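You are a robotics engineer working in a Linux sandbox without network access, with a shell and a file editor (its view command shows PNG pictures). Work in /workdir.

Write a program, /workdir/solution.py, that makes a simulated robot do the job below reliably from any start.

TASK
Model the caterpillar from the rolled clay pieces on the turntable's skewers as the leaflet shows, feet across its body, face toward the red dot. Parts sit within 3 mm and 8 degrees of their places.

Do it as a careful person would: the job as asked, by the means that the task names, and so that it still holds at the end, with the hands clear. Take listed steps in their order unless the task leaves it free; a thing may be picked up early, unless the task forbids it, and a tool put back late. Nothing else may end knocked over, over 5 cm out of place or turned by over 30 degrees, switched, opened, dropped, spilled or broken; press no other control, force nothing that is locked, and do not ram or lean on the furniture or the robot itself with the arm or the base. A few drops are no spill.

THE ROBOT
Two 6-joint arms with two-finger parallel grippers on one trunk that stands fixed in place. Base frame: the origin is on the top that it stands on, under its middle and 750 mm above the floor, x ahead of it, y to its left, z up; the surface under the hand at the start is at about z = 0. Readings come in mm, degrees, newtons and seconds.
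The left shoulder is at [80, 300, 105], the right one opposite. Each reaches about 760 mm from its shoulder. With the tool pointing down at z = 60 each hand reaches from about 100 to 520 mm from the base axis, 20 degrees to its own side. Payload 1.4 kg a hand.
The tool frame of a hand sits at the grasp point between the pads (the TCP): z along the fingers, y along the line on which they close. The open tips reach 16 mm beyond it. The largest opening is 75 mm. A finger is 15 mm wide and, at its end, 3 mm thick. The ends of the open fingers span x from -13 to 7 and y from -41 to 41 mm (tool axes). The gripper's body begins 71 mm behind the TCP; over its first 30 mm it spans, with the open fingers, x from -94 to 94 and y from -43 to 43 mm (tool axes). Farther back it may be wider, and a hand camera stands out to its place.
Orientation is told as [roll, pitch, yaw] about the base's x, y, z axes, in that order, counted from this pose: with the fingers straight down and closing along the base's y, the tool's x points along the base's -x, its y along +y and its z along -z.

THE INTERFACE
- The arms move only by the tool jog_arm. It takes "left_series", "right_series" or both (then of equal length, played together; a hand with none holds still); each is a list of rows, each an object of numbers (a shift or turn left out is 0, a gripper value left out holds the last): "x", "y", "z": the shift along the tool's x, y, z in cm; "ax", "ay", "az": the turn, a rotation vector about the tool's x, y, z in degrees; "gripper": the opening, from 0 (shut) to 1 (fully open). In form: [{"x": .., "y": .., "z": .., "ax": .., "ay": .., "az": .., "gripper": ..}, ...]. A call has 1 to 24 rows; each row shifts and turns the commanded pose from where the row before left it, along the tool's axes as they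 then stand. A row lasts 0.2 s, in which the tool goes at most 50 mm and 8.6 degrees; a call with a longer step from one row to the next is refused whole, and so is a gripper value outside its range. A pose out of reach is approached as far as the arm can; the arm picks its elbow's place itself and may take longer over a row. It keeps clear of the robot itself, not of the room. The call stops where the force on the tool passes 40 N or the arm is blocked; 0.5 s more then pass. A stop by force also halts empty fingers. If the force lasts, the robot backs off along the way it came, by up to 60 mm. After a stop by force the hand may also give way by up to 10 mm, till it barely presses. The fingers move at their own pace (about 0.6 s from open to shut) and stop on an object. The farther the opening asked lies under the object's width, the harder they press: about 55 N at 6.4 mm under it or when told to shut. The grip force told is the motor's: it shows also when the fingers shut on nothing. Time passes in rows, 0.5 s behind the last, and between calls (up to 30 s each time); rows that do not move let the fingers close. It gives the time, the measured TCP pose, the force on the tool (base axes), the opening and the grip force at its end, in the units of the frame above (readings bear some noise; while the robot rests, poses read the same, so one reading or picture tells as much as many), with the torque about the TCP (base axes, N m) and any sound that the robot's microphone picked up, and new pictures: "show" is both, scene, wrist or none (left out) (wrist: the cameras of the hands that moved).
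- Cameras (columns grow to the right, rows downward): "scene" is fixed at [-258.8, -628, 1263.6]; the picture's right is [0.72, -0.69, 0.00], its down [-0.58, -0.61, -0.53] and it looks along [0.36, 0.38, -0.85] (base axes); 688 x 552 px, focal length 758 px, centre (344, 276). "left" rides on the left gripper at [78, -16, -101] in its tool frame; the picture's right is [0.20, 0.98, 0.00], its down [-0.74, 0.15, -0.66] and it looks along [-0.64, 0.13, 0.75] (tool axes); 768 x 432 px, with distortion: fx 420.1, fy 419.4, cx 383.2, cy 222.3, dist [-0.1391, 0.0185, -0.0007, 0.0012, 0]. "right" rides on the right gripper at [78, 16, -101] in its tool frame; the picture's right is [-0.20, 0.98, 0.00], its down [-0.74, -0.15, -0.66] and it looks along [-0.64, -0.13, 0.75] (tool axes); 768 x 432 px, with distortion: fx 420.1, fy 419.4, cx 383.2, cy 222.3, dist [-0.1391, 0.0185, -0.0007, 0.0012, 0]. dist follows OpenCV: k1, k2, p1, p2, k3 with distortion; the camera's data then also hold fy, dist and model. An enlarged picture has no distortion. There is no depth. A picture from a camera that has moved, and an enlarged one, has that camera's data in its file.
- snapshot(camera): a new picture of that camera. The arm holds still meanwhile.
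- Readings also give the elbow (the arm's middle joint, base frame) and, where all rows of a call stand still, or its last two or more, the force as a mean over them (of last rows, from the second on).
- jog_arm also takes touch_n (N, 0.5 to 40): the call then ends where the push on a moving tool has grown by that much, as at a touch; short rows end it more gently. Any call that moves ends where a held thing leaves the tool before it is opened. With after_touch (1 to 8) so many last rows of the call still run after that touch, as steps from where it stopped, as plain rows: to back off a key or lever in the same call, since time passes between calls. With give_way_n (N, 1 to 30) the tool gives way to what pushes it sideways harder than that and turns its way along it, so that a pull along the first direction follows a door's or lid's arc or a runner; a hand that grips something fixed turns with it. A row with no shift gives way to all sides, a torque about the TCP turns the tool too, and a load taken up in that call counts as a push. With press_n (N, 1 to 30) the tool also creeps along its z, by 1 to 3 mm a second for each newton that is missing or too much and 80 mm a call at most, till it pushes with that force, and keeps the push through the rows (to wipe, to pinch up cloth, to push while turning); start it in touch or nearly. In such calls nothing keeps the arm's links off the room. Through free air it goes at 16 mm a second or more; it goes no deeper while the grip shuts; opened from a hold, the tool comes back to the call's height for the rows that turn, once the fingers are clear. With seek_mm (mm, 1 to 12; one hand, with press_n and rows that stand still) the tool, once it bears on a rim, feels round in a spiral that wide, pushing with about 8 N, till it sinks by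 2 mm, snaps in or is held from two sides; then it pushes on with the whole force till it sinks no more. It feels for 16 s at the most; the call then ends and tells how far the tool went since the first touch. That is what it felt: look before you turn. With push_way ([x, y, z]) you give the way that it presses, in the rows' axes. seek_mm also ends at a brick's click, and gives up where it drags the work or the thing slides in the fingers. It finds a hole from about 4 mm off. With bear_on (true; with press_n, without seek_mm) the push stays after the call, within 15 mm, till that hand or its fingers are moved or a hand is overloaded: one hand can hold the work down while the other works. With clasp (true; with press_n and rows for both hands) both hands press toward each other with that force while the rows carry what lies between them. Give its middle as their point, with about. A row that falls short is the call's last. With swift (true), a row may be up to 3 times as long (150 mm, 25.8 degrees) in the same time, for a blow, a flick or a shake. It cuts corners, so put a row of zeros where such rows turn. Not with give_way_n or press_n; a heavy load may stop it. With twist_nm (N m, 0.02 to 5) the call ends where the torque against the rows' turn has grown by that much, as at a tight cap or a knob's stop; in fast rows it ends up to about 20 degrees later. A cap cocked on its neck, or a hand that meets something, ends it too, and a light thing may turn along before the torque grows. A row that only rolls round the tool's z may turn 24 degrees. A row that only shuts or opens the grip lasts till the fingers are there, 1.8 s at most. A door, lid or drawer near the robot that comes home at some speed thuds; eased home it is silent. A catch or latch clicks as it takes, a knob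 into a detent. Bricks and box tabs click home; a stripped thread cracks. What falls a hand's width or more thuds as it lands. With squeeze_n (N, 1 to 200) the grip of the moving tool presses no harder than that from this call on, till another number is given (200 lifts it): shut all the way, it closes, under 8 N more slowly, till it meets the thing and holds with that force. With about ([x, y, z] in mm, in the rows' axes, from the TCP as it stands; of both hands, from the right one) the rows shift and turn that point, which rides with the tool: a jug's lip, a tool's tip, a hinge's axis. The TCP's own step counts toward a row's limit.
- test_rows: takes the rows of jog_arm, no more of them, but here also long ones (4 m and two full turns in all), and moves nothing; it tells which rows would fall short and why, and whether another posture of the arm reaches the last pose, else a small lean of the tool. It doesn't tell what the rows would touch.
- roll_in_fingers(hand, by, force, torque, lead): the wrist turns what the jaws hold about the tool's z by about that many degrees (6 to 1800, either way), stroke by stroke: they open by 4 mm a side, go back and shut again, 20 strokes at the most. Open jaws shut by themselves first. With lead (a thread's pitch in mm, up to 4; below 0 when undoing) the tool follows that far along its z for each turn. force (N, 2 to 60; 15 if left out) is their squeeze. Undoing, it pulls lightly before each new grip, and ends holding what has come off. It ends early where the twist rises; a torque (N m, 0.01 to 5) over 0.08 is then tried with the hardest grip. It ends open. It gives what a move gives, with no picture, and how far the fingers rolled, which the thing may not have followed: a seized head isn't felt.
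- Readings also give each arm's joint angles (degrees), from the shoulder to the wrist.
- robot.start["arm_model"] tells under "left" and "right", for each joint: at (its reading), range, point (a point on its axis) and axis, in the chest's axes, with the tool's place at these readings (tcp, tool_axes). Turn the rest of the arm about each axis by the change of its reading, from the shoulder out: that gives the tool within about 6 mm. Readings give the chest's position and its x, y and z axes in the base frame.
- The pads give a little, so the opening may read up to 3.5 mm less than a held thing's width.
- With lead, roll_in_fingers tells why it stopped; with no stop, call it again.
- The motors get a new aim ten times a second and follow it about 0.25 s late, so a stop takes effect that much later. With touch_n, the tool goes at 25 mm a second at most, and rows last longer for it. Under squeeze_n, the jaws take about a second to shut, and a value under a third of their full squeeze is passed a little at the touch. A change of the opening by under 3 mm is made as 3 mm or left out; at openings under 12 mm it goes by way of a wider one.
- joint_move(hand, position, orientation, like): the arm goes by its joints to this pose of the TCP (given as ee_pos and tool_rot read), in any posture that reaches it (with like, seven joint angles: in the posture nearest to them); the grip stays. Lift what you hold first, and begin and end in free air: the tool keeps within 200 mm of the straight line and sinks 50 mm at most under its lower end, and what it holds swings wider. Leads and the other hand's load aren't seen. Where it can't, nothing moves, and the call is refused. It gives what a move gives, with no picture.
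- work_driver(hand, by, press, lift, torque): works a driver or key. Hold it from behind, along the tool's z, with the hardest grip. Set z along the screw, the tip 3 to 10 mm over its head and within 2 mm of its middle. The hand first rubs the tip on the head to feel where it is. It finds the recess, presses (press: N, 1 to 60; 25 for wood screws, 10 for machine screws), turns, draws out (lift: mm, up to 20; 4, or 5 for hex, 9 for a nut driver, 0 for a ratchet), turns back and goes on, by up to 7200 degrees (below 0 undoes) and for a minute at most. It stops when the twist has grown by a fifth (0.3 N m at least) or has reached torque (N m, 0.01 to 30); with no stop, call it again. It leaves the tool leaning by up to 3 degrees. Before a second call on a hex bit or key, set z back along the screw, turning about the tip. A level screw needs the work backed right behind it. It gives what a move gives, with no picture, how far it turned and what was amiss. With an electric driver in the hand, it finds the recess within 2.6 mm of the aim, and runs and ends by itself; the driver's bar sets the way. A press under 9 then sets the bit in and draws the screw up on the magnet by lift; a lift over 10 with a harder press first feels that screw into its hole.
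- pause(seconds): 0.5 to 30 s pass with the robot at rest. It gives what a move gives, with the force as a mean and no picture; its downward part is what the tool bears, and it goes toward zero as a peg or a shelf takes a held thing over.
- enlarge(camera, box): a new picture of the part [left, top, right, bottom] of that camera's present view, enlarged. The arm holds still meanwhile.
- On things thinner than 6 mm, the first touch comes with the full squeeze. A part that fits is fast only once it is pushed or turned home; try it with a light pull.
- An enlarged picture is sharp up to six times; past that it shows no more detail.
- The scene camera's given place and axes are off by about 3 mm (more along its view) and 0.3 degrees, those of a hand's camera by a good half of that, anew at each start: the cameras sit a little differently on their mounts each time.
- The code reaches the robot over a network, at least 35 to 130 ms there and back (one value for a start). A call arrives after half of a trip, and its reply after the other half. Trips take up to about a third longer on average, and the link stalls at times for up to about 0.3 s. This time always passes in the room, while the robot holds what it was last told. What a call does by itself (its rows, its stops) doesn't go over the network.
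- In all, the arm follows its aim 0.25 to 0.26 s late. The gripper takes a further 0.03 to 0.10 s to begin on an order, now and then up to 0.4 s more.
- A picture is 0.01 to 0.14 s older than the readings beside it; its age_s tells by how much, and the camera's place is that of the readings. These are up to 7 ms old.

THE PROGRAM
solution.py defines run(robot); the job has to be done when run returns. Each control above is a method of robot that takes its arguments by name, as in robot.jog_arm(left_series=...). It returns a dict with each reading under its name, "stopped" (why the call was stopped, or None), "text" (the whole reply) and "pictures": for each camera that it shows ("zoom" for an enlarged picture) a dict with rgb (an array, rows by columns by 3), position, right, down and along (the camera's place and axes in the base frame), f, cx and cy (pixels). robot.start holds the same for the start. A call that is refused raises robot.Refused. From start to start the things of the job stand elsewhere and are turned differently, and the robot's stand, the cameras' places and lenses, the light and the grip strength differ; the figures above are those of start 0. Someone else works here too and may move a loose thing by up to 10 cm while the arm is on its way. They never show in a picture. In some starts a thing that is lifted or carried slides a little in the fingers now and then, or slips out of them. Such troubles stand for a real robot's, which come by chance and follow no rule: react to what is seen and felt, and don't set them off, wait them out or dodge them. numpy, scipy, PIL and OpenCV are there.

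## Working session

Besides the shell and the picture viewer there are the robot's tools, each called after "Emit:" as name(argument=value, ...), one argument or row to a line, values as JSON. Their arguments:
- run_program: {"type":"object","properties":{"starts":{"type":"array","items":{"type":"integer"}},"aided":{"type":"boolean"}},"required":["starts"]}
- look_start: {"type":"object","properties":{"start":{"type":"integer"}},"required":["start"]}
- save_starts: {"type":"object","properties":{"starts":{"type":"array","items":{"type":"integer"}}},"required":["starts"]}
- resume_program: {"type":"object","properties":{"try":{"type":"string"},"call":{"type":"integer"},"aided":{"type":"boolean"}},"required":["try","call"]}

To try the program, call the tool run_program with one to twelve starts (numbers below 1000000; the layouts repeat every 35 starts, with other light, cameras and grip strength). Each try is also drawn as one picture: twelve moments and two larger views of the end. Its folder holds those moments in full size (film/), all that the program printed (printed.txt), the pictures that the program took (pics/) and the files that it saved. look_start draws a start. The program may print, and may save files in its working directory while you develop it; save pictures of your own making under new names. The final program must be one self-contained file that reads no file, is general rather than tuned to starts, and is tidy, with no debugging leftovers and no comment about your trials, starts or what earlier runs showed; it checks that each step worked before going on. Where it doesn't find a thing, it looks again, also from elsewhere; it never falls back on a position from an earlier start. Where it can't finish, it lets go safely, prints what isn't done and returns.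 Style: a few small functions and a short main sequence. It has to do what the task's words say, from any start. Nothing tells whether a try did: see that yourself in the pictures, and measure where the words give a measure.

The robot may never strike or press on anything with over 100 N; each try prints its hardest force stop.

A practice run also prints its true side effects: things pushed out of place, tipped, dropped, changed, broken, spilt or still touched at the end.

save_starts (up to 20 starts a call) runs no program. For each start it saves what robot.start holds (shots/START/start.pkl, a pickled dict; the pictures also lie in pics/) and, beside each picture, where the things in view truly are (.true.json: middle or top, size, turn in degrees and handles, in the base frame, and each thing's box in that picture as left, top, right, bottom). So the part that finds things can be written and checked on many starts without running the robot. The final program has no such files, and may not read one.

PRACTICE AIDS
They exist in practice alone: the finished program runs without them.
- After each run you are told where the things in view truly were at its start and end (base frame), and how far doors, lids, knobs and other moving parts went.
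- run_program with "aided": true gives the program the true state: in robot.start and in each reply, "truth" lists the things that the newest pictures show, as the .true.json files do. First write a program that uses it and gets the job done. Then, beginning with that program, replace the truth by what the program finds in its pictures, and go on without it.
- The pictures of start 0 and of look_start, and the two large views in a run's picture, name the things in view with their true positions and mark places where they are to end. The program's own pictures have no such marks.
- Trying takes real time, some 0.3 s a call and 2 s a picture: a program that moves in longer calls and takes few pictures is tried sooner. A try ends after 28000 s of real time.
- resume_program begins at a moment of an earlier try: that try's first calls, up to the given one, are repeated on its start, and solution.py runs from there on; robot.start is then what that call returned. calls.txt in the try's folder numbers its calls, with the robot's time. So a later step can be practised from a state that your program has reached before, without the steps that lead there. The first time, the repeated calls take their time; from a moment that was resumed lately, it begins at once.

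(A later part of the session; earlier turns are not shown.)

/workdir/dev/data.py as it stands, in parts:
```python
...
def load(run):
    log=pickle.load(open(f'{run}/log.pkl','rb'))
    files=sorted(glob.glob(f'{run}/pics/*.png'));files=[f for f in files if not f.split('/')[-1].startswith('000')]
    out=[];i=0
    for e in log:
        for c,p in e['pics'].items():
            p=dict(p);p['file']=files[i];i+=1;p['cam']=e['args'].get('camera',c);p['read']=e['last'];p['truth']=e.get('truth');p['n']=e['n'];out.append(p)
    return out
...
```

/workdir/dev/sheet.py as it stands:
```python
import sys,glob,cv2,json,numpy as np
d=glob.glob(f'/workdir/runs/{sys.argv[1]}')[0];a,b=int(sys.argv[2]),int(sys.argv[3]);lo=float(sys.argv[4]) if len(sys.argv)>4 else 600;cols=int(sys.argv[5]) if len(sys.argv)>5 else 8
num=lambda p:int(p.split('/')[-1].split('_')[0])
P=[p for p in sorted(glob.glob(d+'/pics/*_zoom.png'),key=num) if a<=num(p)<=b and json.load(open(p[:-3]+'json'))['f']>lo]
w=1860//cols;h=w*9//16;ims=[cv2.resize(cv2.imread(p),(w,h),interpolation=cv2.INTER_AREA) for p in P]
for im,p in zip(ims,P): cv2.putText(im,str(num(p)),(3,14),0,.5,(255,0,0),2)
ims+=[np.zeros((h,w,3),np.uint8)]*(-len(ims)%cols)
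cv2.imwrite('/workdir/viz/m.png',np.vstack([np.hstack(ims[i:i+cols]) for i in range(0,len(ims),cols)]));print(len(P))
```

Emit:
run_program(
  starts=[279,314,318,329,339,313,315,316,320,326,333,345],
)

```text
start 279: the program ran to its end; ended at 1601 s after 1245 calls; force stops 0; side effects: none; picture: runs/066_start279/film.png
truly, at the start (base frame, mm): modelling turntable middle [376.0, -256.0, 74.0], turned -90.0 degrees; pair of clay feet middle [347.0, 43.0, 17.0], turned -167.0 degrees; grey clay ball middle [171.0, -86.0, 24.0], turned -85.0 degrees; pair of clay feet middle [98.0, 30.0, 7.0], turned 77.0 degrees; red clay ball middle [555.0, -9.0, 22.0], turned 135.0 degrees; yellow clay bobble middle [391.0, -650.0, 19.0], turned -167.0 degrees; pair of clay feet middle [326.0, 108.0, 17.0], turned -128.0 degrees; cream clay ball middle [489.0, 117.0, 29.0], turned -113.0 degrees; yellow clay bobble middle [271.0, -590.0, 19.0], turned -49.0 degrees; pair of clay feet middle [167.0, 56.0, 7.0], turned 4.0 degrees; brown clay ball middle [239.0, 78.0, 25.0], turned 47.0 degrees; yellow clay bobble middle [332.0, -631.0, 19.0], turned -21.0 degrees; blue clay collar middle [208.0, -560.0, 16.0], turned 68.0 degrees; green clay head middle [209.0, -439.0, 35.0], turned -98.0 degrees; red clay feeler middle [485.0, -524.0, 16.0], turned 34.0 degrees; red clay feeler middle [377.0, -628.0, 16.0], turned -110.0 degrees
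truly, at the end (base frame, mm): modelling turntable middle [376.0, -256.0, 74.0], turned -90.0 degrees; pair of clay feet middle [378.0, -293.0, 53.0], turned 90.0 degrees; grey clay ball middle [372.0, -199.0, 83.0], turned -133.0 degrees; pair of clay feet middle [367.0, -331.0, 53.0], turned -90.0 degrees; red clay ball middle [381.0, -248.0, 81.0], turned 172.0 degrees; yellow clay bobble middle [382.0, -248.0, 112.0], turned -123.0 degrees; pair of clay feet middle [372.0, -199.0, 53.0], turned 93.0 degrees; cream clay ball middle [378.0, -293.0, 78.0], turned -122.0 degrees; yellow clay bobble middle [377.0, -293.0, 105.0], turned 11.0 degrees; pair of clay feet middle [382.0, -248.0, 53.0], turned -90.0 degrees; brown clay ball middle [367.0, -331.0, 74.0], turned -46.0 degrees; yellow clay bobble middle [367.0, -331.0, 99.0], turned 114.0 degrees; blue clay collar middle [371.0, -198.0, 112.0], turned -140.0 degrees; green clay head middle [372.0, -198.0, 143.0], turned -87.0 degrees; red clay feeler middle [371.0, -210.0, 174.0], turned -42.0 degrees; red clay feeler middle [371.0, -185.0, 174.0], turned -44.0 degrees
The caterpillar is done.

start 314: the program ran to its end; ended at 1242 s after 939 calls; force stops 0; side effects: none; picture: runs/066_start314/film.png
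truly, at the start (base frame, mm): modelling turntable middle [376.0, -256.0, 74.0], turned -90.0 degrees; pair of clay feet middle [347.0, 43.0, 17.0], turned -167.0 degrees; grey clay ball middle [171.0, -86.0, 24.0], turned -85.0 degrees; pair of clay feet middle [98.0, 30.0, 7.0], turned 77.0 degrees; red clay ball middle [555.0, -9.0, 22.0], turned 135.0 degrees; yellow clay bobble middle [391.0, -650.0, 19.0], turned -167.0 degrees; pair of clay feet middle [326.0, 108.0, 17.0], turned -128.0 degrees; cream clay ball middle [489.0, 117.0, 29.0], turned -113.0 degrees; yellow clay bobble middle [271.0, -590.0, 19.0], turned -49.0 degrees; pair of clay feet middle [167.0, 56.0, 7.0], turned 4.0 degrees; brown clay ball middle [239.0, 78.0, 25.0], turned 47.0 degrees; yellow clay bobble middle [332.0, -631.0, 19.0], turned -21.0 degrees; blue clay collar middle [208.0, -560.0, 16.0], turned 68.0 degrees; green clay head middle [209.0, -439.0, 35.0], turned -98.0 degrees; red clay feeler middle [485.0, -524.0, 16.0], turned 34.0 degrees; red clay feeler middle [377.0, -628.0, 16.0], turned -110.0 degrees
truly, at the end (base frame, mm): modelling turntable middle [376.0, -256.0, 74.0], turned -90.0 degrees; pair of clay feet middle [377.0, -293.0, 53.0], turned 91.0 degrees; grey clay ball middle [372.0, -198.0, 83.0], turned -105.0 degrees; pair of clay feet middle [368.0, -331.0, 53.0], turned -90.0 degrees; red clay ball middle [381.0, -248.0, 81.0], turned 132.0 degrees; yellow clay bobble middle [382.0, -248.0, 112.0], turned -77.0 degrees; pair of clay feet middle [372.0, -198.0, 53.0], turned 90.0 degrees; cream clay ball middle [377.0, -293.0, 78.0], turned -155.0 degrees; yellow clay bobble middle [378.0, -293.0, 105.0], turned 43.0 degrees; pair of clay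 feet middle [382.0, -248.0, 53.0], turned -90.0 degrees; brown clay ball middle [367.0, -331.0, 74.0], turned -37.0 degrees; yellow clay bobble middle [367.0, -331.0, 99.0], turned 84.0 degrees; blue clay collar middle [372.0, -199.0, 112.0], turned -118.0 degrees; green clay head middle [371.0, -199.0, 143.0], turned -90.0 degrees; red clay feeler middle [372.0, -211.0, 174.0], turned -51.0 degrees; red clay feeler middle [373.0, -185.0, 174.0], turned -11.0 degrees
the pair of feet does not lie as it did; looking again
The caterpillar is done.

start 318: the program ran to its end; ended at 1166 s after 823 calls; force stops 0; side effects: none; picture: runs/066_start318/film.png
truly, at the start (base frame, mm): modelling turntable middle [376.0, -256.0, 74.0], turned -90.0 degrees; pair of clay feet middle [360.0, 48.0, 17.0], turned 155.0 degrees; grey clay ball middle [306.0, 284.0, 25.0], turned 9.0 degrees; pair of clay feet middle [204.0, 140.0, 17.0], turned 118.0 degrees; red clay ball middle [481.0, 107.0, 32.0], turned 162.0 degrees; yellow clay bobble middle [319.0, -471.0, 19.0], turned -77.0 degrees; pair of clay feet middle [190.0, 39.0, 15.0], turned -78.0 degrees; cream clay ball middle [65.0, -48.0, 19.0], turned 60.0 degrees; yellow clay bobble middle [431.0, -558.0, 19.0], turned 177.0 degrees; pair of clay feet middle [283.0, -58.0, 17.0], turned 53.0 degrees; yellow clay bobble middle [313.0, -606.0, 19.0], turned -171.0 degrees; green clay head middle [120.0, -514.0, 24.0], turned 24.0 degrees; red clay feeler middle [387.0, -564.0, 16.0], turned 70.0 degrees; red clay feeler middle [381.0, -642.0, 16.0], turned -128.0 degrees; caterpillar ware board middle [356.0, -256.0, 12.0], turned -90.0 degrees; caterpillar leaflet middle [627.0,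 -249.0, 133.0], turned -90.0 degrees
truly, at the end (base frame, mm): modelling turntable middle [376.0, -256.0, 74.0], turned -90.0 degrees; pair of clay feet middle [372.0, -198.0, 53.0], turned 90.0 degrees; grey clay ball middle [372.0, -197.0, 83.0], turned 81.0 degrees; pair of clay feet middle [378.0, -293.0, 53.0], turned 90.0 degrees; red clay ball middle [382.0, -248.0, 81.0], turned 129.0 degrees; yellow clay bobble middle [378.0, -292.0, 105.0], turned -94.0 degrees; pair of clay feet middle [367.0, -331.0, 53.0], turned 90.0 degrees; cream clay ball middle [378.0, -292.0, 78.0], turned -35.0 degrees; yellow clay bobble middle [368.0, -330.0, 99.0], turned -115.0 degrees; pair of clay feet middle [382.0, -248.0, 53.0], turned 88.0 degrees; brown clay ball middle [368.0, -331.0, 74.0], turned -175.0 degrees; yellow clay bobble middle [382.0, -248.0, 112.0], turned -7.0 degrees; blue clay collar middle [372.0, -197.0, 112.0], turned -103.0 degrees; green clay head middle [372.0, -197.0, 143.0], turned -89.0 degrees; red clay feeler middle [371.0, -184.0, 174.0], turned 166.0 degrees; red clay feeler middle [371.0, -209.0, 174.0], turned 166.0 degrees
The caterpillar is done.

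start 329: the program ran to its end; ended at 1421 s after 1043 calls; force stops 0; side effects: none; picture: runs/066_start329/film.png
truly, at the start (base frame, mm): modelling turntable middle [376.0, -256.0, 74.0], turned -90.0 degrees; pair of clay feet middle [180.0, -45.0, 10.0], turned 85.0 degrees; grey clay ball middle [554.0, 64.0, 24.0], turned 5.0 degrees; pair of clay feet middle [455.0, -26.0, 17.0], turned -150.0 degrees; red clay ball middle [350.0, 139.0, 32.0], turned 23.0 degrees; yellow clay bobble middle [263.0, -593.0, 19.0], turned 37.0 degrees; pair of clay feet middle [99.0, -71.0, 7.0], turned -115.0 degrees; cream clay ball middle [341.0, 57.0, 29.0], turned -65.0 degrees; yellow clay bobble middle [362.0, -675.0, 9.0], turned -49.0 degrees; pair of clay feet middle [214.0, 123.0, 17.0], turned 180.0 degrees; brown clay ball middle [279.0, 139.0, 25.0], turned 109.0 degrees; yellow clay bobble middle [199.0, -467.0, 19.0], turned -125.0 degrees; blue clay collar middle [404.0, -566.0, 16.0], turned -24.0 degrees; green clay head middle [436.0, -472.0, 35.0], turned -139.0 degrees; red clay feeler middle [312.0, -426.0, 16.0], turned -46.0 degrees; red clay feeler middle [452.0, -584.0, 16.0], turned 96.0 degrees
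truly, at the end (base frame, mm): modelling turntable middle [376.0, -256.0, 74.0], turned -90.0 degrees; pair of clay feet middle [377.0, -293.0, 53.0], turned 92.0 degrees; grey clay ball middle [371.0, -198.0, 83.0], turned -37.0 degrees; pair of clay feet middle [372.0, -198.0, 53.0], turned -90.0 degrees; red clay ball middle [381.0, -247.0, 81.0], turned -12.0 degrees; yellow clay bobble middle [368.0, -331.0, 99.0], turned 9.0 degrees; pair of clay feet middle [367.0, -331.0, 53.0], turned -90.0 degrees; cream clay ball middle [378.0, -292.0, 78.0], turned -139.0 degrees; yellow clay bobble middle [382.0, -248.0, 112.0], turned 36.0 degrees; pair of clay feet middle [381.0, -248.0, 53.0], turned -91.0 degrees; brown clay ball middle [368.0, -330.0, 74.0], turned 22.0 degrees; yellow clay bobble middle [378.0, -293.0, 105.0], turned -123.0 degrees; blue clay collar middle [371.0, -197.0, 112.0], turned -30.0 degrees; green clay head middle [372.0, -198.0, 143.0], turned -92.0 degrees; red clay feeler middle [371.0, -210.0, 174.0], turned -16.0 degrees; red clay feeler middle [374.0, -186.0, 174.0], turned -17.0 degrees
no hand can get at the feeler; looking again
The caterpillar is done.

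start 339: the program ran to its end; ended at 1246 s after 897 calls; force stops 0; side effects: none; picture: runs/066_start339/film.png
truly, at the start (base frame, mm): modelling turntable middle [376.0, -256.0, 74.0], turned -90.0 degrees; pair of clay feet middle [344.0, 151.0, 14.0], turned 158.0 degrees; grey clay ball middle [288.0, 81.0, 34.0], turned 132.0 degrees; pair of clay feet middle [455.0, 131.0, 17.0], turned 158.0 degrees; red clay ball middle [176.0, 2.0, 22.0], turned -46.0 degrees; yellow clay bobble middle [456.0, -423.0, 19.0], turned 20.0 degrees; pair of clay feet middle [279.0, 181.0, 7.0], turned -51.0 degrees; cream clay ball middle [431.0, -42.0, 29.0], turned -120.0 degrees; yellow clay bobble middle [304.0, -655.0, 19.0], turned 95.0 degrees; pair of clay feet middle [241.0, -87.0, 17.0], turned 76.0 degrees; brown clay ball middle [405.0, 139.0, 25.0], turned -73.0 degrees; yellow clay bobble middle [266.0, -470.0, 19.0], turned 160.0 degrees; blue clay collar middle [191.0, -415.0, 13.0], turned 119.0 degrees; green clay head middle [329.0, -592.0, 35.0], turned 61.0 degrees; red clay feeler middle [476.0, -543.0, 16.0], turned -90.0 degrees; red clay feeler middle [188.0, -569.0, 11.0], turned -127.0 degrees
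truly, at the end (base frame, mm): modelling turntable middle [376.0, -256.0, 74.0], turned -90.0 degrees; pair of clay feet middle [378.0, -293.0, 53.0], turned 91.0 degrees; grey clay ball middle [372.0, -198.0, 83.0], turned 91.0 degrees; pair of clay feet middle [382.0, -248.0, 53.0], turned -90.0 degrees; red clay ball middle [382.0, -248.0, 81.0], turned -109.0 degrees; yellow clay bobble middle [378.0, -293.0, 105.0], turned -51.0 degrees; pair of clay feet middle [367.0, -331.0, 53.0], turned -89.0 degrees; cream clay ball middle [378.0, -293.0, 78.0], turned -171.0 degrees; yellow clay bobble middle [382.0, -247.0, 112.0], turned 81.0 degrees; pair of clay feet middle [372.0, -198.0, 53.0], turned 90.0 degrees; brown clay ball middle [368.0, -331.0, 74.0], turned 4.0 degrees; yellow clay bobble middle [368.0, -330.0, 99.0], turned -123.0 degrees; green clay head middle [372.0, -198.0, 143.0], turned -89.0 degrees; red clay feeler middle [372.0, -186.0, 174.0], turned -50.0 degrees; red clay feeler middle [373.0, -210.0, 174.0], turned -52.0 degrees
The caterpillar is done.

start 313: the program ran to its end; ended at 1378 s after 902 calls; force stops 0; side effects: none; picture: runs/066_start313/film.png
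truly, at the start (base frame, mm): modelling turntable middle [370.0, -56.0, 74.0], turned -91.0 degrees; pair of clay feet middle [179.0, 335.0, 10.0], turned 103.0 degrees; grey clay ball middle [327.0, 342.0, 34.0], turned -99.0 degrees; red clay ball middle [453.0, 133.0, 32.0], turned -91.0 degrees; yellow clay bobble middle [278.0, -265.0, 19.0], turned -113.0 degrees; pair of clay feet middle [227.0, 335.0, 17.0], turned -6.0 degrees; cream clay ball middle [509.0, 264.0, 29.0], turned -48.0 degrees; yellow clay bobble middle [297.0, -437.0, 19.0], turned -169.0 degrees; pair of clay feet middle [422.0, 350.0, 14.0], turned 24.0 degrees; brown clay ball middle [380.0, 164.0, 25.0], turned -67.0 degrees; yellow clay bobble middle [215.0, -434.0, 19.0], turned -28.0 degrees; blue clay collar middle [368.0, -211.0, 16.0], turned -56.0 degrees; green clay head middle [192.0, -295.0, 35.0], turned 60.0 degrees; red clay feeler middle [447.0, -292.0, 16.0], turned 42.0 degrees; red clay feeler middle [431.0, -396.0, 16.0], turned -145.0 degrees; caterpillar ware board middle [350.0, -56.0, 12.0], turned -91.0 degrees
truly, at the end (base frame, mm): modelling turntable middle [370.0, -56.0, 74.0], turned -91.0 degrees; pair of clay feet middle [361.0, -131.0, 53.0], turned -91.0 degrees; grey clay ball middle [367.0, 2.0, 83.0], turned 149.0 degrees; pair of clay feet middle [371.0, -93.0, 53.0], turned -91.0 degrees; red clay ball middle [376.0, -48.0, 81.0], turned -89.0 degrees; yellow clay bobble middle [361.0, -131.0, 99.0], turned -111.0 degrees; pair of clay feet middle [366.0, 1.0, 53.0], turned -91.0 degrees; cream clay ball middle [371.0, -93.0, 78.0], turned 156.0 degrees; yellow clay bobble middle [376.0, -48.0, 112.0], turned 101.0 degrees; pair of clay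 feet middle [376.0, -49.0, 53.0], turned 85.0 degrees; brown clay ball middle [361.0, -131.0, 74.0], turned 31.0 degrees; yellow clay bobble middle [371.0, -93.0, 105.0], turned 32.0 degrees; blue clay collar middle [367.0, 2.0, 112.0], turned -73.0 degrees; green clay head middle [367.0, 1.0, 143.0], turned -90.0 degrees; red clay feeler middle [367.0, -10.0, 174.0], turned -23.0 degrees; red clay feeler middle [366.0, 15.0, 174.0], turned -165.0 degrees
The caterpillar is done.

start 315: the program ran to its end; ended at 1106 s after 803 calls; force stops 0; side effects: none; picture: runs/066_start315/film.png
truly, at the start (base frame, mm): modelling turntable middle [376.0, -156.0, 74.0], turned -90.0 degrees; pair of clay feet middle [429.0, 31.0, 17.0], turned -159.0 degrees; grey clay ball middle [372.0, 393.0, 25.0], turned 41.0 degrees; pair of clay feet middle [385.0, 104.0, 17.0], turned 25.0 degrees; red clay ball middle [286.0, 369.0, 23.0], turned 157.0 degrees; yellow clay bobble middle [441.0, -490.0, 19.0], turned 150.0 degrees; pair of clay feet middle [371.0, 176.0, 17.0], turned -155.0 degrees; cream clay ball middle [548.0, 166.0, 19.0], turned -101.0 degrees; yellow clay bobble middle [178.0, -441.0, 9.0], turned 116.0 degrees; pair of clay feet middle [207.0, 77.0, 17.0], turned 146.0 degrees; brown clay ball middle [208.0, 151.0, 25.0], turned 69.0 degrees; yellow clay bobble middle [236.0, -470.0, 19.0], turned -48.0 degrees; blue clay collar middle [266.0, -407.0, 16.0], turned 81.0 degrees; green clay head middle [321.0, -477.0, 35.0], turned -97.0 degrees; red clay feeler middle [466.0, -348.0, 16.0], turned 107.0 degrees; red clay feeler middle [226.0, -343.0, 16.0], turned 73.0 degrees
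truly, at the end (base frame, mm): modelling turntable middle [376.0, -156.0, 74.0], turned -90.0 degrees; pair of clay feet middle [378.0, -193.0, 53.0], turned -91.0 degrees; grey clay ball middle [371.0, -97.0, 83.0], turned 114.0 degrees; pair of clay feet middle [382.0, -148.0, 53.0], turned 90.0 degrees; red clay ball middle [382.0, -148.0, 81.0], turned 154.0 degrees; yellow clay bobble middle [382.0, -147.0, 112.0], turned -145.0 degrees; pair of clay feet middle [372.0, -98.0, 53.0], turned 91.0 degrees; cream clay ball middle [378.0, -192.0, 78.0], turned 72.0 degrees; yellow clay bobble middle [377.0, -193.0, 105.0], turned -89.0 degrees; pair of clay feet middle [368.0, -231.0, 53.0], turned 91.0 degrees; brown clay ball middle [368.0, -230.0, 74.0], turned 23.0 degrees; yellow clay bobble middle [368.0, -231.0, 99.0], turned 107.0 degrees; blue clay collar middle [372.0, -98.0, 112.0], turned 92.0 degrees; green clay head middle [372.0, -98.0, 143.0], turned -90.0 degrees; red clay feeler middle [372.0, -85.0, 174.0], turned 71.0 degrees; red clay feeler middle [373.0, -111.0, 174.0], turned -38.0 degrees
The caterpillar is done.

start 316: the program ran to its end; ended at 1559 s after 1143 calls; force stops 0; side effects: none; picture: runs/066_start316/film.png
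truly, at the start (base frame, mm): modelling turntable middle [365.0, -152.0, 74.0], turned -91.0 degrees; pair of clay feet middle [199.0, 211.0, 17.0], turned 172.0 degrees; grey clay ball middle [375.0, 184.0, 34.0], turned -153.0 degrees; pair of clay feet middle [232.0, 143.0, 17.0], turned 37.0 degrees; red clay ball middle [481.0, 183.0, 32.0], turned 161.0 degrees; yellow clay bobble middle [191.0, -336.0, 19.0], turned -144.0 degrees; pair of clay feet middle [200.0, 9.0, 17.0], turned 128.0 degrees; cream clay ball middle [276.0, 372.0, 20.0], turned 36.0 degrees; yellow clay bobble middle [437.0, -427.0, 19.0], turned -114.0 degrees; pair of clay feet middle [371.0, 255.0, 14.0], turned 27.0 degrees; brown clay ball middle [132.0, 120.0, 16.0], turned -95.0 degrees; yellow clay bobble middle [389.0, -354.0, 19.0], turned 152.0 degrees; blue clay collar middle [177.0, -441.0, 14.0], turned 39.0 degrees; green clay head middle [262.0, -523.0, 35.0], turned 3.0 degrees; red clay feeler middle [207.0, -529.0, 16.0], turned 93.0 degrees; red clay feeler middle [405.0, -516.0, 16.0], turned -58.0 degrees
truly, at the end (base frame, mm): modelling turntable middle [365.0, -152.0, 74.0], turned -91.0 degrees; pair of clay feet middle [367.0, -190.0, 53.0], turned 89.0 degrees; grey clay ball middle [362.0, -94.0, 83.0], turned 165.0 degrees; pair of clay feet middle [362.0, -94.0, 53.0], turned -91.0 degrees; red clay ball middle [371.0, -144.0, 81.0], turned -33.0 degrees; yellow clay bobble middle [371.0, -145.0, 112.0], turned -114.0 degrees; pair of clay feet middle [371.0, -144.0, 53.0], turned 90.0 degrees; cream clay ball middle [367.0, -189.0, 78.0], turned -16.0 degrees; yellow clay bobble middle [356.0, -227.0, 99.0], turned -114.0 degrees; pair of clay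 feet middle [356.0, -227.0, 53.0], turned -92.0 degrees; brown clay ball middle [356.0, -228.0, 74.0], turned -137.0 degrees; yellow clay bobble middle [367.0, -189.0, 105.0], turned 168.0 degrees; blue clay collar middle [362.0, -94.0, 112.0], turned -174.0 degrees; green clay head middle [362.0, -94.0, 143.0], turned -89.0 degrees; red clay feeler middle [362.0, -106.0, 174.0], turned 180.0 degrees; red clay feeler middle [362.0, -81.0, 174.0], turned -42.0 degrees
The caterpillar is done.

start 320: the program ran to its end; ended at 5907 s after 2707 calls; force stops 0; side effects: none; picture: runs/066_start320/film.png
truly, at the start (base frame, mm): modelling turntable middle [376.0, -56.0, 74.0], turned -90.0 degrees; pair of clay feet middle [285.0, 267.0, 17.0], turned -93.0 degrees; pair of clay feet middle [489.0, 287.0, 17.0], turned -16.0 degrees; red clay ball middle [66.0, 153.0, 23.0], turned 29.0 degrees; yellow clay bobble middle [379.0, -358.0, 19.0], turned 139.0 degrees; pair of clay feet middle [202.0, 340.0, 17.0], turned 162.0 degrees; yellow clay bobble middle [198.0, 3.0, 19.0], turned -60.0 degrees; pair of clay feet middle [411.0, 277.0, 17.0], turned 10.0 degrees; brown clay ball middle [434.0, 188.0, 25.0], turned 92.0 degrees; yellow clay bobble middle [404.0, -220.0, 19.0], turned -90.0 degrees; blue clay collar middle [363.0, -269.0, 16.0], turned 93.0 degrees; green clay head middle [424.0, -481.0, 25.0], turned 166.0 degrees; red clay feeler middle [245.0, -382.0, 16.0], turned 77.0 degrees; red clay feeler middle [480.0, -271.0, 16.0], turned 111.0 degrees; caterpillar ware board middle [356.0, -56.0, 12.0], turned -90.0 degrees; caterpillar leaflet middle [620.0, -70.0, 133.0], turned -90.0 degrees
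truly, at the end (base frame, mm): modelling turntable middle [376.0, -56.0, 74.0], turned -90.0 degrees; pair of clay feet middle [378.0, -93.0, 53.0], turned -91.0 degrees; pair of clay feet middle [371.0, 3.0, 53.0], turned -90.0 degrees; red clay ball middle [66.0, 153.0, 23.0], turned 29.0 degrees; yellow clay bobble middle [379.0, -358.0, 19.0], turned 139.0 degrees; pair of clay feet middle [299.0, 5.0, 17.0], turned 137.0 degrees; yellow clay bobble middle [198.0, 3.0, 19.0], turned -60.0 degrees; pair of clay feet middle [382.0, -48.0, 53.0], turned 90.0 degrees; brown clay ball middle [434.0, 188.0, 25.0], turned 92.0 degrees; yellow clay bobble middle [404.0, -220.0, 19.0], turned -90.0 degrees; blue clay collar middle [363.0, -269.0, 16.0], turned 93.0 degrees; green clay head middle [424.0, -481.0, 25.0], turned 166.0 degrees; red clay feeler middle [245.0, -382.0, 16.0], turned 77.0 degrees; red clay feeler middle [480.0, -271.0, 16.0], turned 111.0 degrees
the pair of feet does not lie as it did; looking again
no pair of feet is to be seen; looking again
no pair of feet is to be seen; looking again
no pair of feet is to be seen; looking again
no pair of feet is to be seen; looking again
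no pair of feet is to be seen; looking again
no pair of feet is to be seen; looking again
no pair of feet is to be seen; looking again
no pair of feet is to be seen; looking again
no pair of feet is to be seen; looking again
Not done. Missing: ['pair of feet', 'grey ball', 'red ball', 'cream ball', 'brown ball', 'bobble', 'bobble', 'bobble', 'collar', 'head', 'feeler', 'feeler']. Not seen to sit true: [].

start 326: the program ran to its end; ended at 1439 s after 1014 calls; force stops 0; side effects: none; picture: runs/066_start326/film.png
truly, at the start (base frame, mm): modelling turntable middle [376.0, -56.0, 74.0], turned -90.0 degrees; pair of clay feet middle [153.0, 139.0, 7.0], turned -154.0 degrees; grey clay ball middle [368.0, 482.0, 25.0], turned 155.0 degrees; pair of clay feet middle [304.0, 352.0, 14.0], turned 0.0 degrees; red clay ball middle [576.0, 240.0, 22.0], turned -86.0 degrees; yellow clay bobble middle [181.0, -168.0, 9.0], turned 26.0 degrees; pair of clay feet middle [259.0, 194.0, 17.0], turned 75.0 degrees; yellow clay bobble middle [451.0, -329.0, 19.0], turned -57.0 degrees; pair of clay feet middle [254.0, 252.0, 17.0], turned -75.0 degrees; brown clay ball middle [421.0, 139.0, 25.0], turned -116.0 degrees; yellow clay bobble middle [214.0, -239.0, 19.0], turned -107.0 degrees; blue clay collar middle [162.0, -246.0, 6.0], turned 35.0 degrees; green clay head middle [208.0, -334.0, 35.0], turned -88.0 degrees; red clay feeler middle [333.0, -449.0, 15.0], turned 3.0 degrees; red clay feeler middle [307.0, -241.0, 16.0], turned -65.0 degrees; caterpillar ware board middle [356.0, -56.0, 12.0], turned -90.0 degrees
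truly, at the end (base frame, mm): modelling turntable middle [376.0, -56.0, 74.0], turned -90.0 degrees; pair of clay feet middle [378.0, -92.0, 53.0], turned -90.0 degrees; grey clay ball middle [371.0, 3.0, 83.0], turned -164.0 degrees; pair of clay feet middle [368.0, -130.0, 53.0], turned -90.0 degrees; red clay ball middle [382.0, -48.0, 81.0], turned -7.0 degrees; yellow clay bobble middle [382.0, -48.0, 112.0], turned 161.0 degrees; pair of clay feet middle [372.0, 2.0, 53.0], turned 90.0 degrees; cream clay ball middle [378.0, -93.0, 78.0], turned 98.0 degrees; yellow clay bobble middle [368.0, -131.0, 99.0], turned -87.0 degrees; pair of clay feet middle [382.0, -48.0, 53.0], turned -89.0 degrees; brown clay ball middle [367.0, -131.0, 74.0], turned -81.0 degrees; yellow clay bobble middle [378.0, -93.0, 105.0], turned -33.0 degrees; blue clay collar middle [371.0, 2.0, 112.0], turned 103.0 degrees; green clay head middle [372.0, 3.0, 143.0], turned -91.0 degrees; red clay feeler middle [370.0, 15.0, 174.0], turned 180.0 degrees; red clay feeler middle [372.0, -11.0, 174.0], turned 8.0 degrees
The caterpillar is done.

start 333: the program ran to its end; ended at 1297 s after 923 calls; force stops 0; side effects: none; picture: runs/066_start333/film.png
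truly, at the start (base frame, mm): modelling turntable middle [369.0, -117.0, 74.0], turned -89.0 degrees; pair of clay feet middle [194.0, 187.0, 17.0], turned -144.0 degrees; grey clay ball middle [378.0, 151.0, 34.0], turned 90.0 degrees; pair of clay feet middle [243.0, 290.0, 11.0], turned 81.0 degrees; red clay ball middle [528.0, 167.0, 22.0], turned -177.0 degrees; yellow clay bobble middle [324.0, -373.0, 19.0], turned 58.0 degrees; pair of clay feet middle [301.0, 139.0, 17.0], turned 156.0 degrees; cream clay ball middle [404.0, 250.0, 29.0], turned 91.0 degrees; yellow clay bobble middle [225.0, -376.0, 19.0], turned -1.0 degrees; pair of clay feet middle [462.0, 262.0, 17.0], turned 18.0 degrees; brown clay ball middle [365.0, 345.0, 15.0], turned 165.0 degrees; yellow clay bobble middle [461.0, -416.0, 19.0], turned -51.0 degrees; blue clay collar middle [417.0, -509.0, 16.0], turned 124.0 degrees; green clay head middle [439.0, -334.0, 35.0], turned 48.0 degrees; red clay feeler middle [320.0, -430.0, 16.0], turned 172.0 degrees; red clay feeler middle [181.0, -478.0, 6.0], turned 131.0 degrees
truly, at the end (base frame, mm): modelling turntable middle [369.0, -117.0, 74.0], turned -89.0 degrees; pair of clay feet middle [372.0, -154.0, 53.0], turned -88.0 degrees; grey clay ball middle [364.0, -60.0, 83.0], turned 36.0 degrees; pair of clay feet middle [362.0, -193.0, 53.0], turned -88.0 degrees; red clay ball middle [375.0, -109.0, 81.0], turned 80.0 degrees; yellow clay bobble middle [371.0, -154.0, 105.0], turned -105.0 degrees; pair of clay feet middle [375.0, -110.0, 53.0], turned -89.0 degrees; cream clay ball middle [371.0, -154.0, 78.0], turned 55.0 degrees; yellow clay bobble middle [374.0, -109.0, 112.0], turned -31.0 degrees; pair of clay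 feet middle [364.0, -59.0, 53.0], turned -89.0 degrees; brown clay ball middle [362.0, -192.0, 74.0], turned -56.0 degrees; yellow clay bobble middle [362.0, -192.0, 99.0], turned 129.0 degrees; blue clay collar middle [364.0, -60.0, 112.0], turned -136.0 degrees; green clay head middle [364.0, -59.0, 143.0], turned -88.0 degrees; red clay feeler middle [365.0, -70.0, 174.0], turned 172.0 degrees; red clay feeler middle [365.0, -48.0, 174.0], turned 172.0 degrees
the pair of feet does not lie as it did; looking again
The caterpillar is done.

start 345: the program ran to its end; ended at 1309 s after 947 calls; force stops 0; side effects: none; picture: runs/066_start345/film.png
truly, at the start (base frame, mm): modelling turntable middle [376.0, -156.0, 74.0], turned -90.0 degrees; pair of clay feet middle [377.0, 219.0, 17.0], turned 134.0 degrees; grey clay ball middle [295.0, 163.0, 34.0], turned 114.0 degrees; pair of clay feet middle [509.0, 198.0, 17.0], turned 40.0 degrees; yellow clay bobble middle [357.0, -525.0, 19.0], turned 23.0 degrees; pair of clay feet middle [288.0, 243.0, 17.0], turned -27.0 degrees; yellow clay bobble middle [293.0, -398.0, 19.0], turned 86.0 degrees; pair of clay feet middle [103.0, -93.0, 7.0], turned 149.0 degrees; brown clay ball middle [379.0, 98.0, 25.0], turned 8.0 degrees; yellow clay bobble middle [258.0, -314.0, 19.0], turned -70.0 degrees; blue clay collar middle [204.0, -400.0, 16.0], turned 74.0 degrees; green clay head middle [384.0, -386.0, 35.0], turned 168.0 degrees; red clay feeler middle [190.0, -471.0, 11.0], turned -85.0 degrees; red clay feeler middle [465.0, -429.0, 16.0], turned 152.0 degrees; caterpillar ware board middle [356.0, -156.0, 12.0], turned -90.0 degrees; caterpillar leaflet middle [620.0, -170.0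, 133.0], turned -90.0 degrees
truly, at the end (base frame, mm): modelling turntable middle [376.0, -156.0, 74.0], turned -90.0 degrees; pair of clay feet middle [371.0, -98.0, 53.0], turned 89.0 degrees; grey clay ball middle [372.0, -98.0, 83.0], turned 75.0 degrees; pair of clay feet middle [378.0, -193.0, 53.0], turned 91.0 degrees; red clay ball middle [382.0, -147.0, 81.0], turned -104.0 degrees; yellow clay bobble middle [382.0, -148.0, 112.0], turned -171.0 degrees; pair of clay feet middle [381.0, -147.0, 53.0], turned -89.0 degrees; cream clay ball middle [378.0, -192.0, 78.0], turned 25.0 degrees; pair of clay feet middle [367.0, -230.0, 53.0], turned 91.0 degrees; brown clay ball middle [368.0, -231.0, 74.0], turned -11.0 degrees; blue clay collar middle [372.0, -98.0, 112.0], turned 8.0 degrees; green clay head middle [372.0, -98.0, 143.0], turned -90.0 degrees; red clay feeler middle [371.0, -110.0, 174.0], turned -11.0 degrees; red clay feeler middle [373.0, -85.0, 174.0], turned 73.0 degrees
The caterpillar is done.
```

```bash
cd /workdir && md5sum solution.py && python3 - <<'E'
import glob,json,cv2,numpy as np
num=lambda p:int(p.split('/')[-1].split('_')[0])
ims=[]
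for s in (339,345):
    P=sorted(glob.glob(f'/workdir/runs/066_start{s}/pics/*_zoom.png'),key=num)
    for p in [p for p in P if json.load(open(p[:-3]+'json'))['f']<600][-3:]:
        im=cv2.resize(cv2.imread(p),(620,349),interpolation=cv2.INTER_AREA);cv2.putText(im,f'{s} {num(p)}',(3,18),0,.7,(255,0,0),2);ims.append(im)
cv2.imwrite('/workdir/viz/e.png',np.vstack([np.hstack(ims[i:i+3]) for i in range(0,6,3)]))
E
grep -n -i "thud\|sound\|stopp" runs/066_start320/calls.txt | head; grep -n "gripper" runs/066_start320/calls.txt | head -30 | cut -c1-160; python3 dev/sheet.py 066_start320 190 340 0 8
```

```text
6f72c8630cafc9855e99495162a31c6b  solution.py
53
```

View /workdir/viz/e.png

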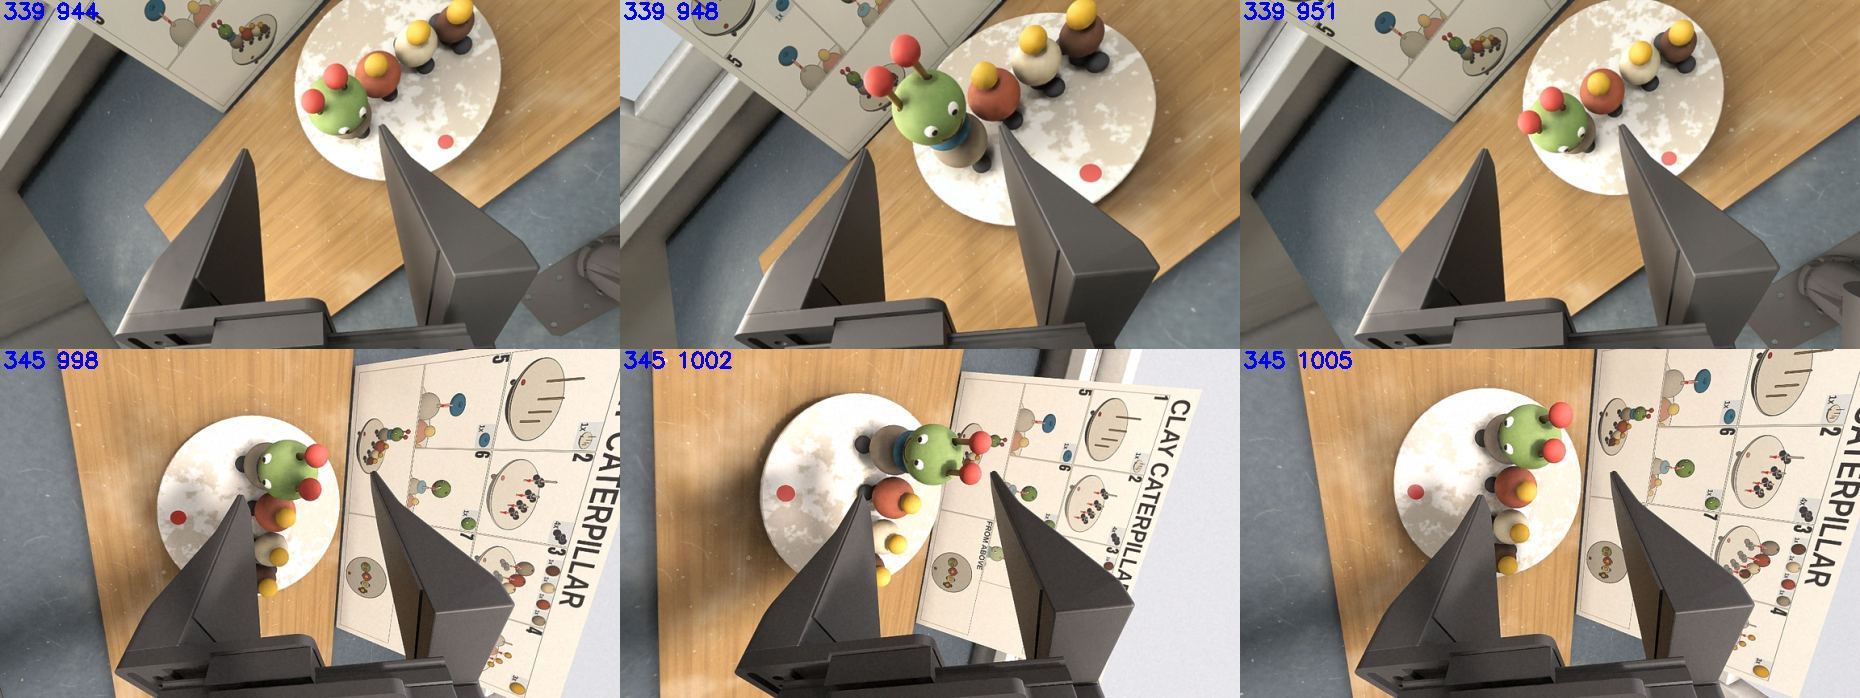

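View /workdir/viz/m.png

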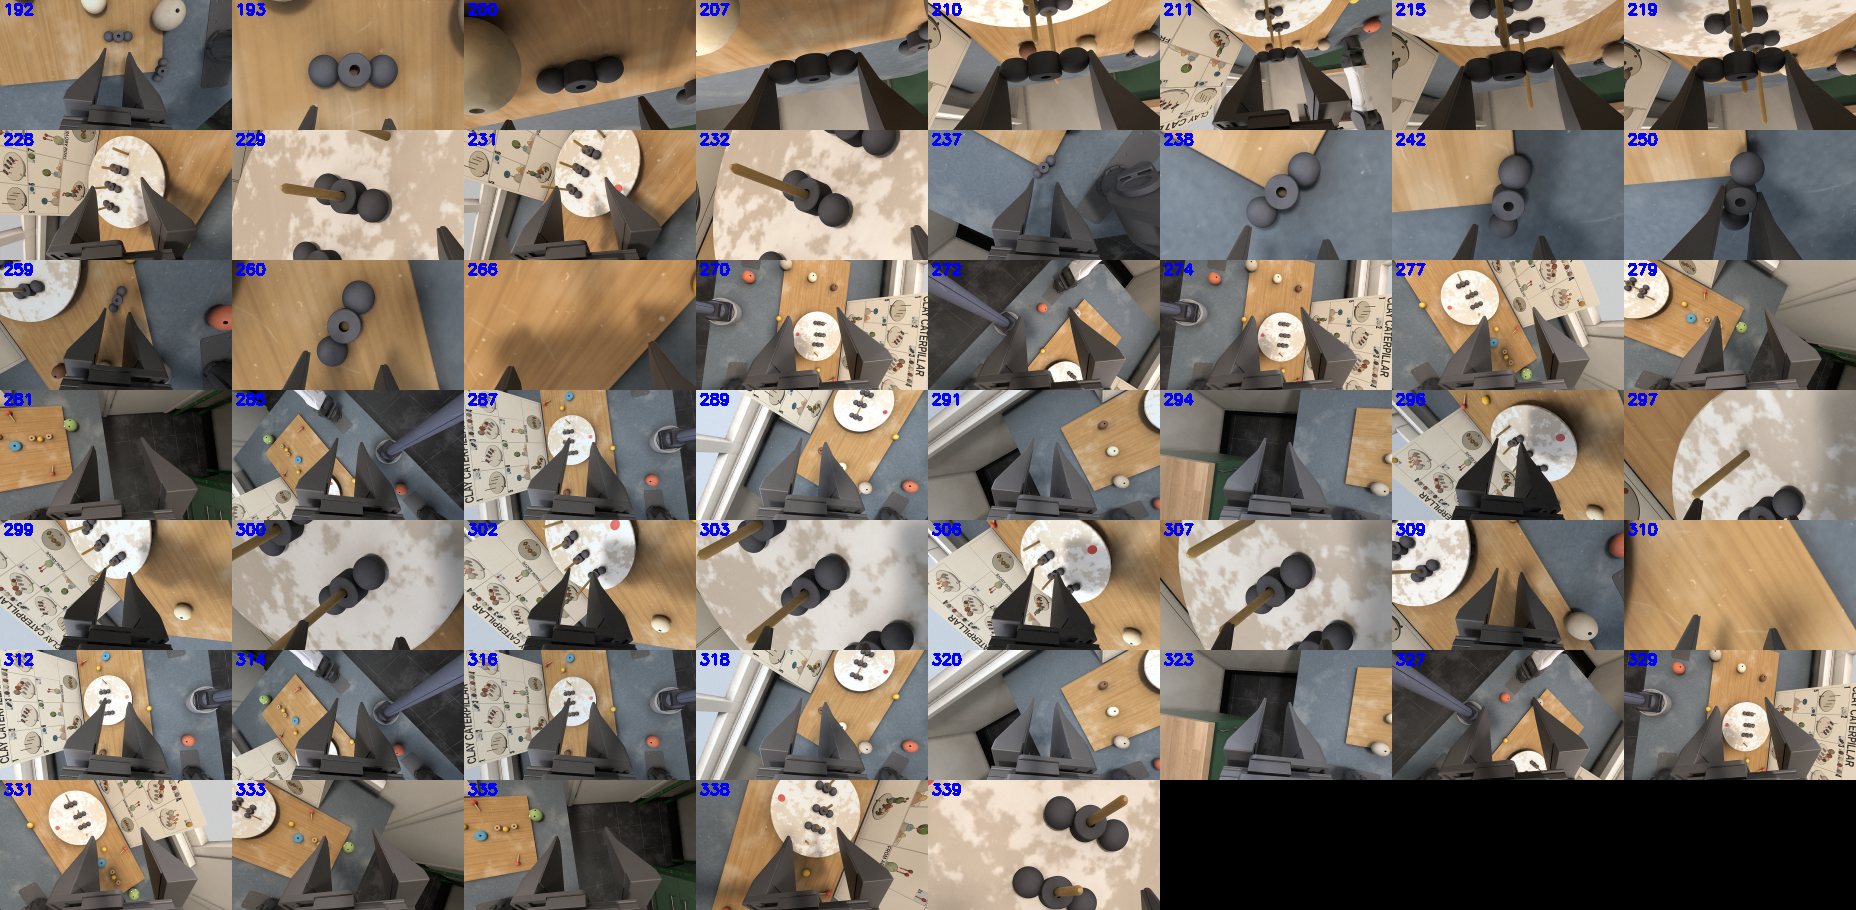

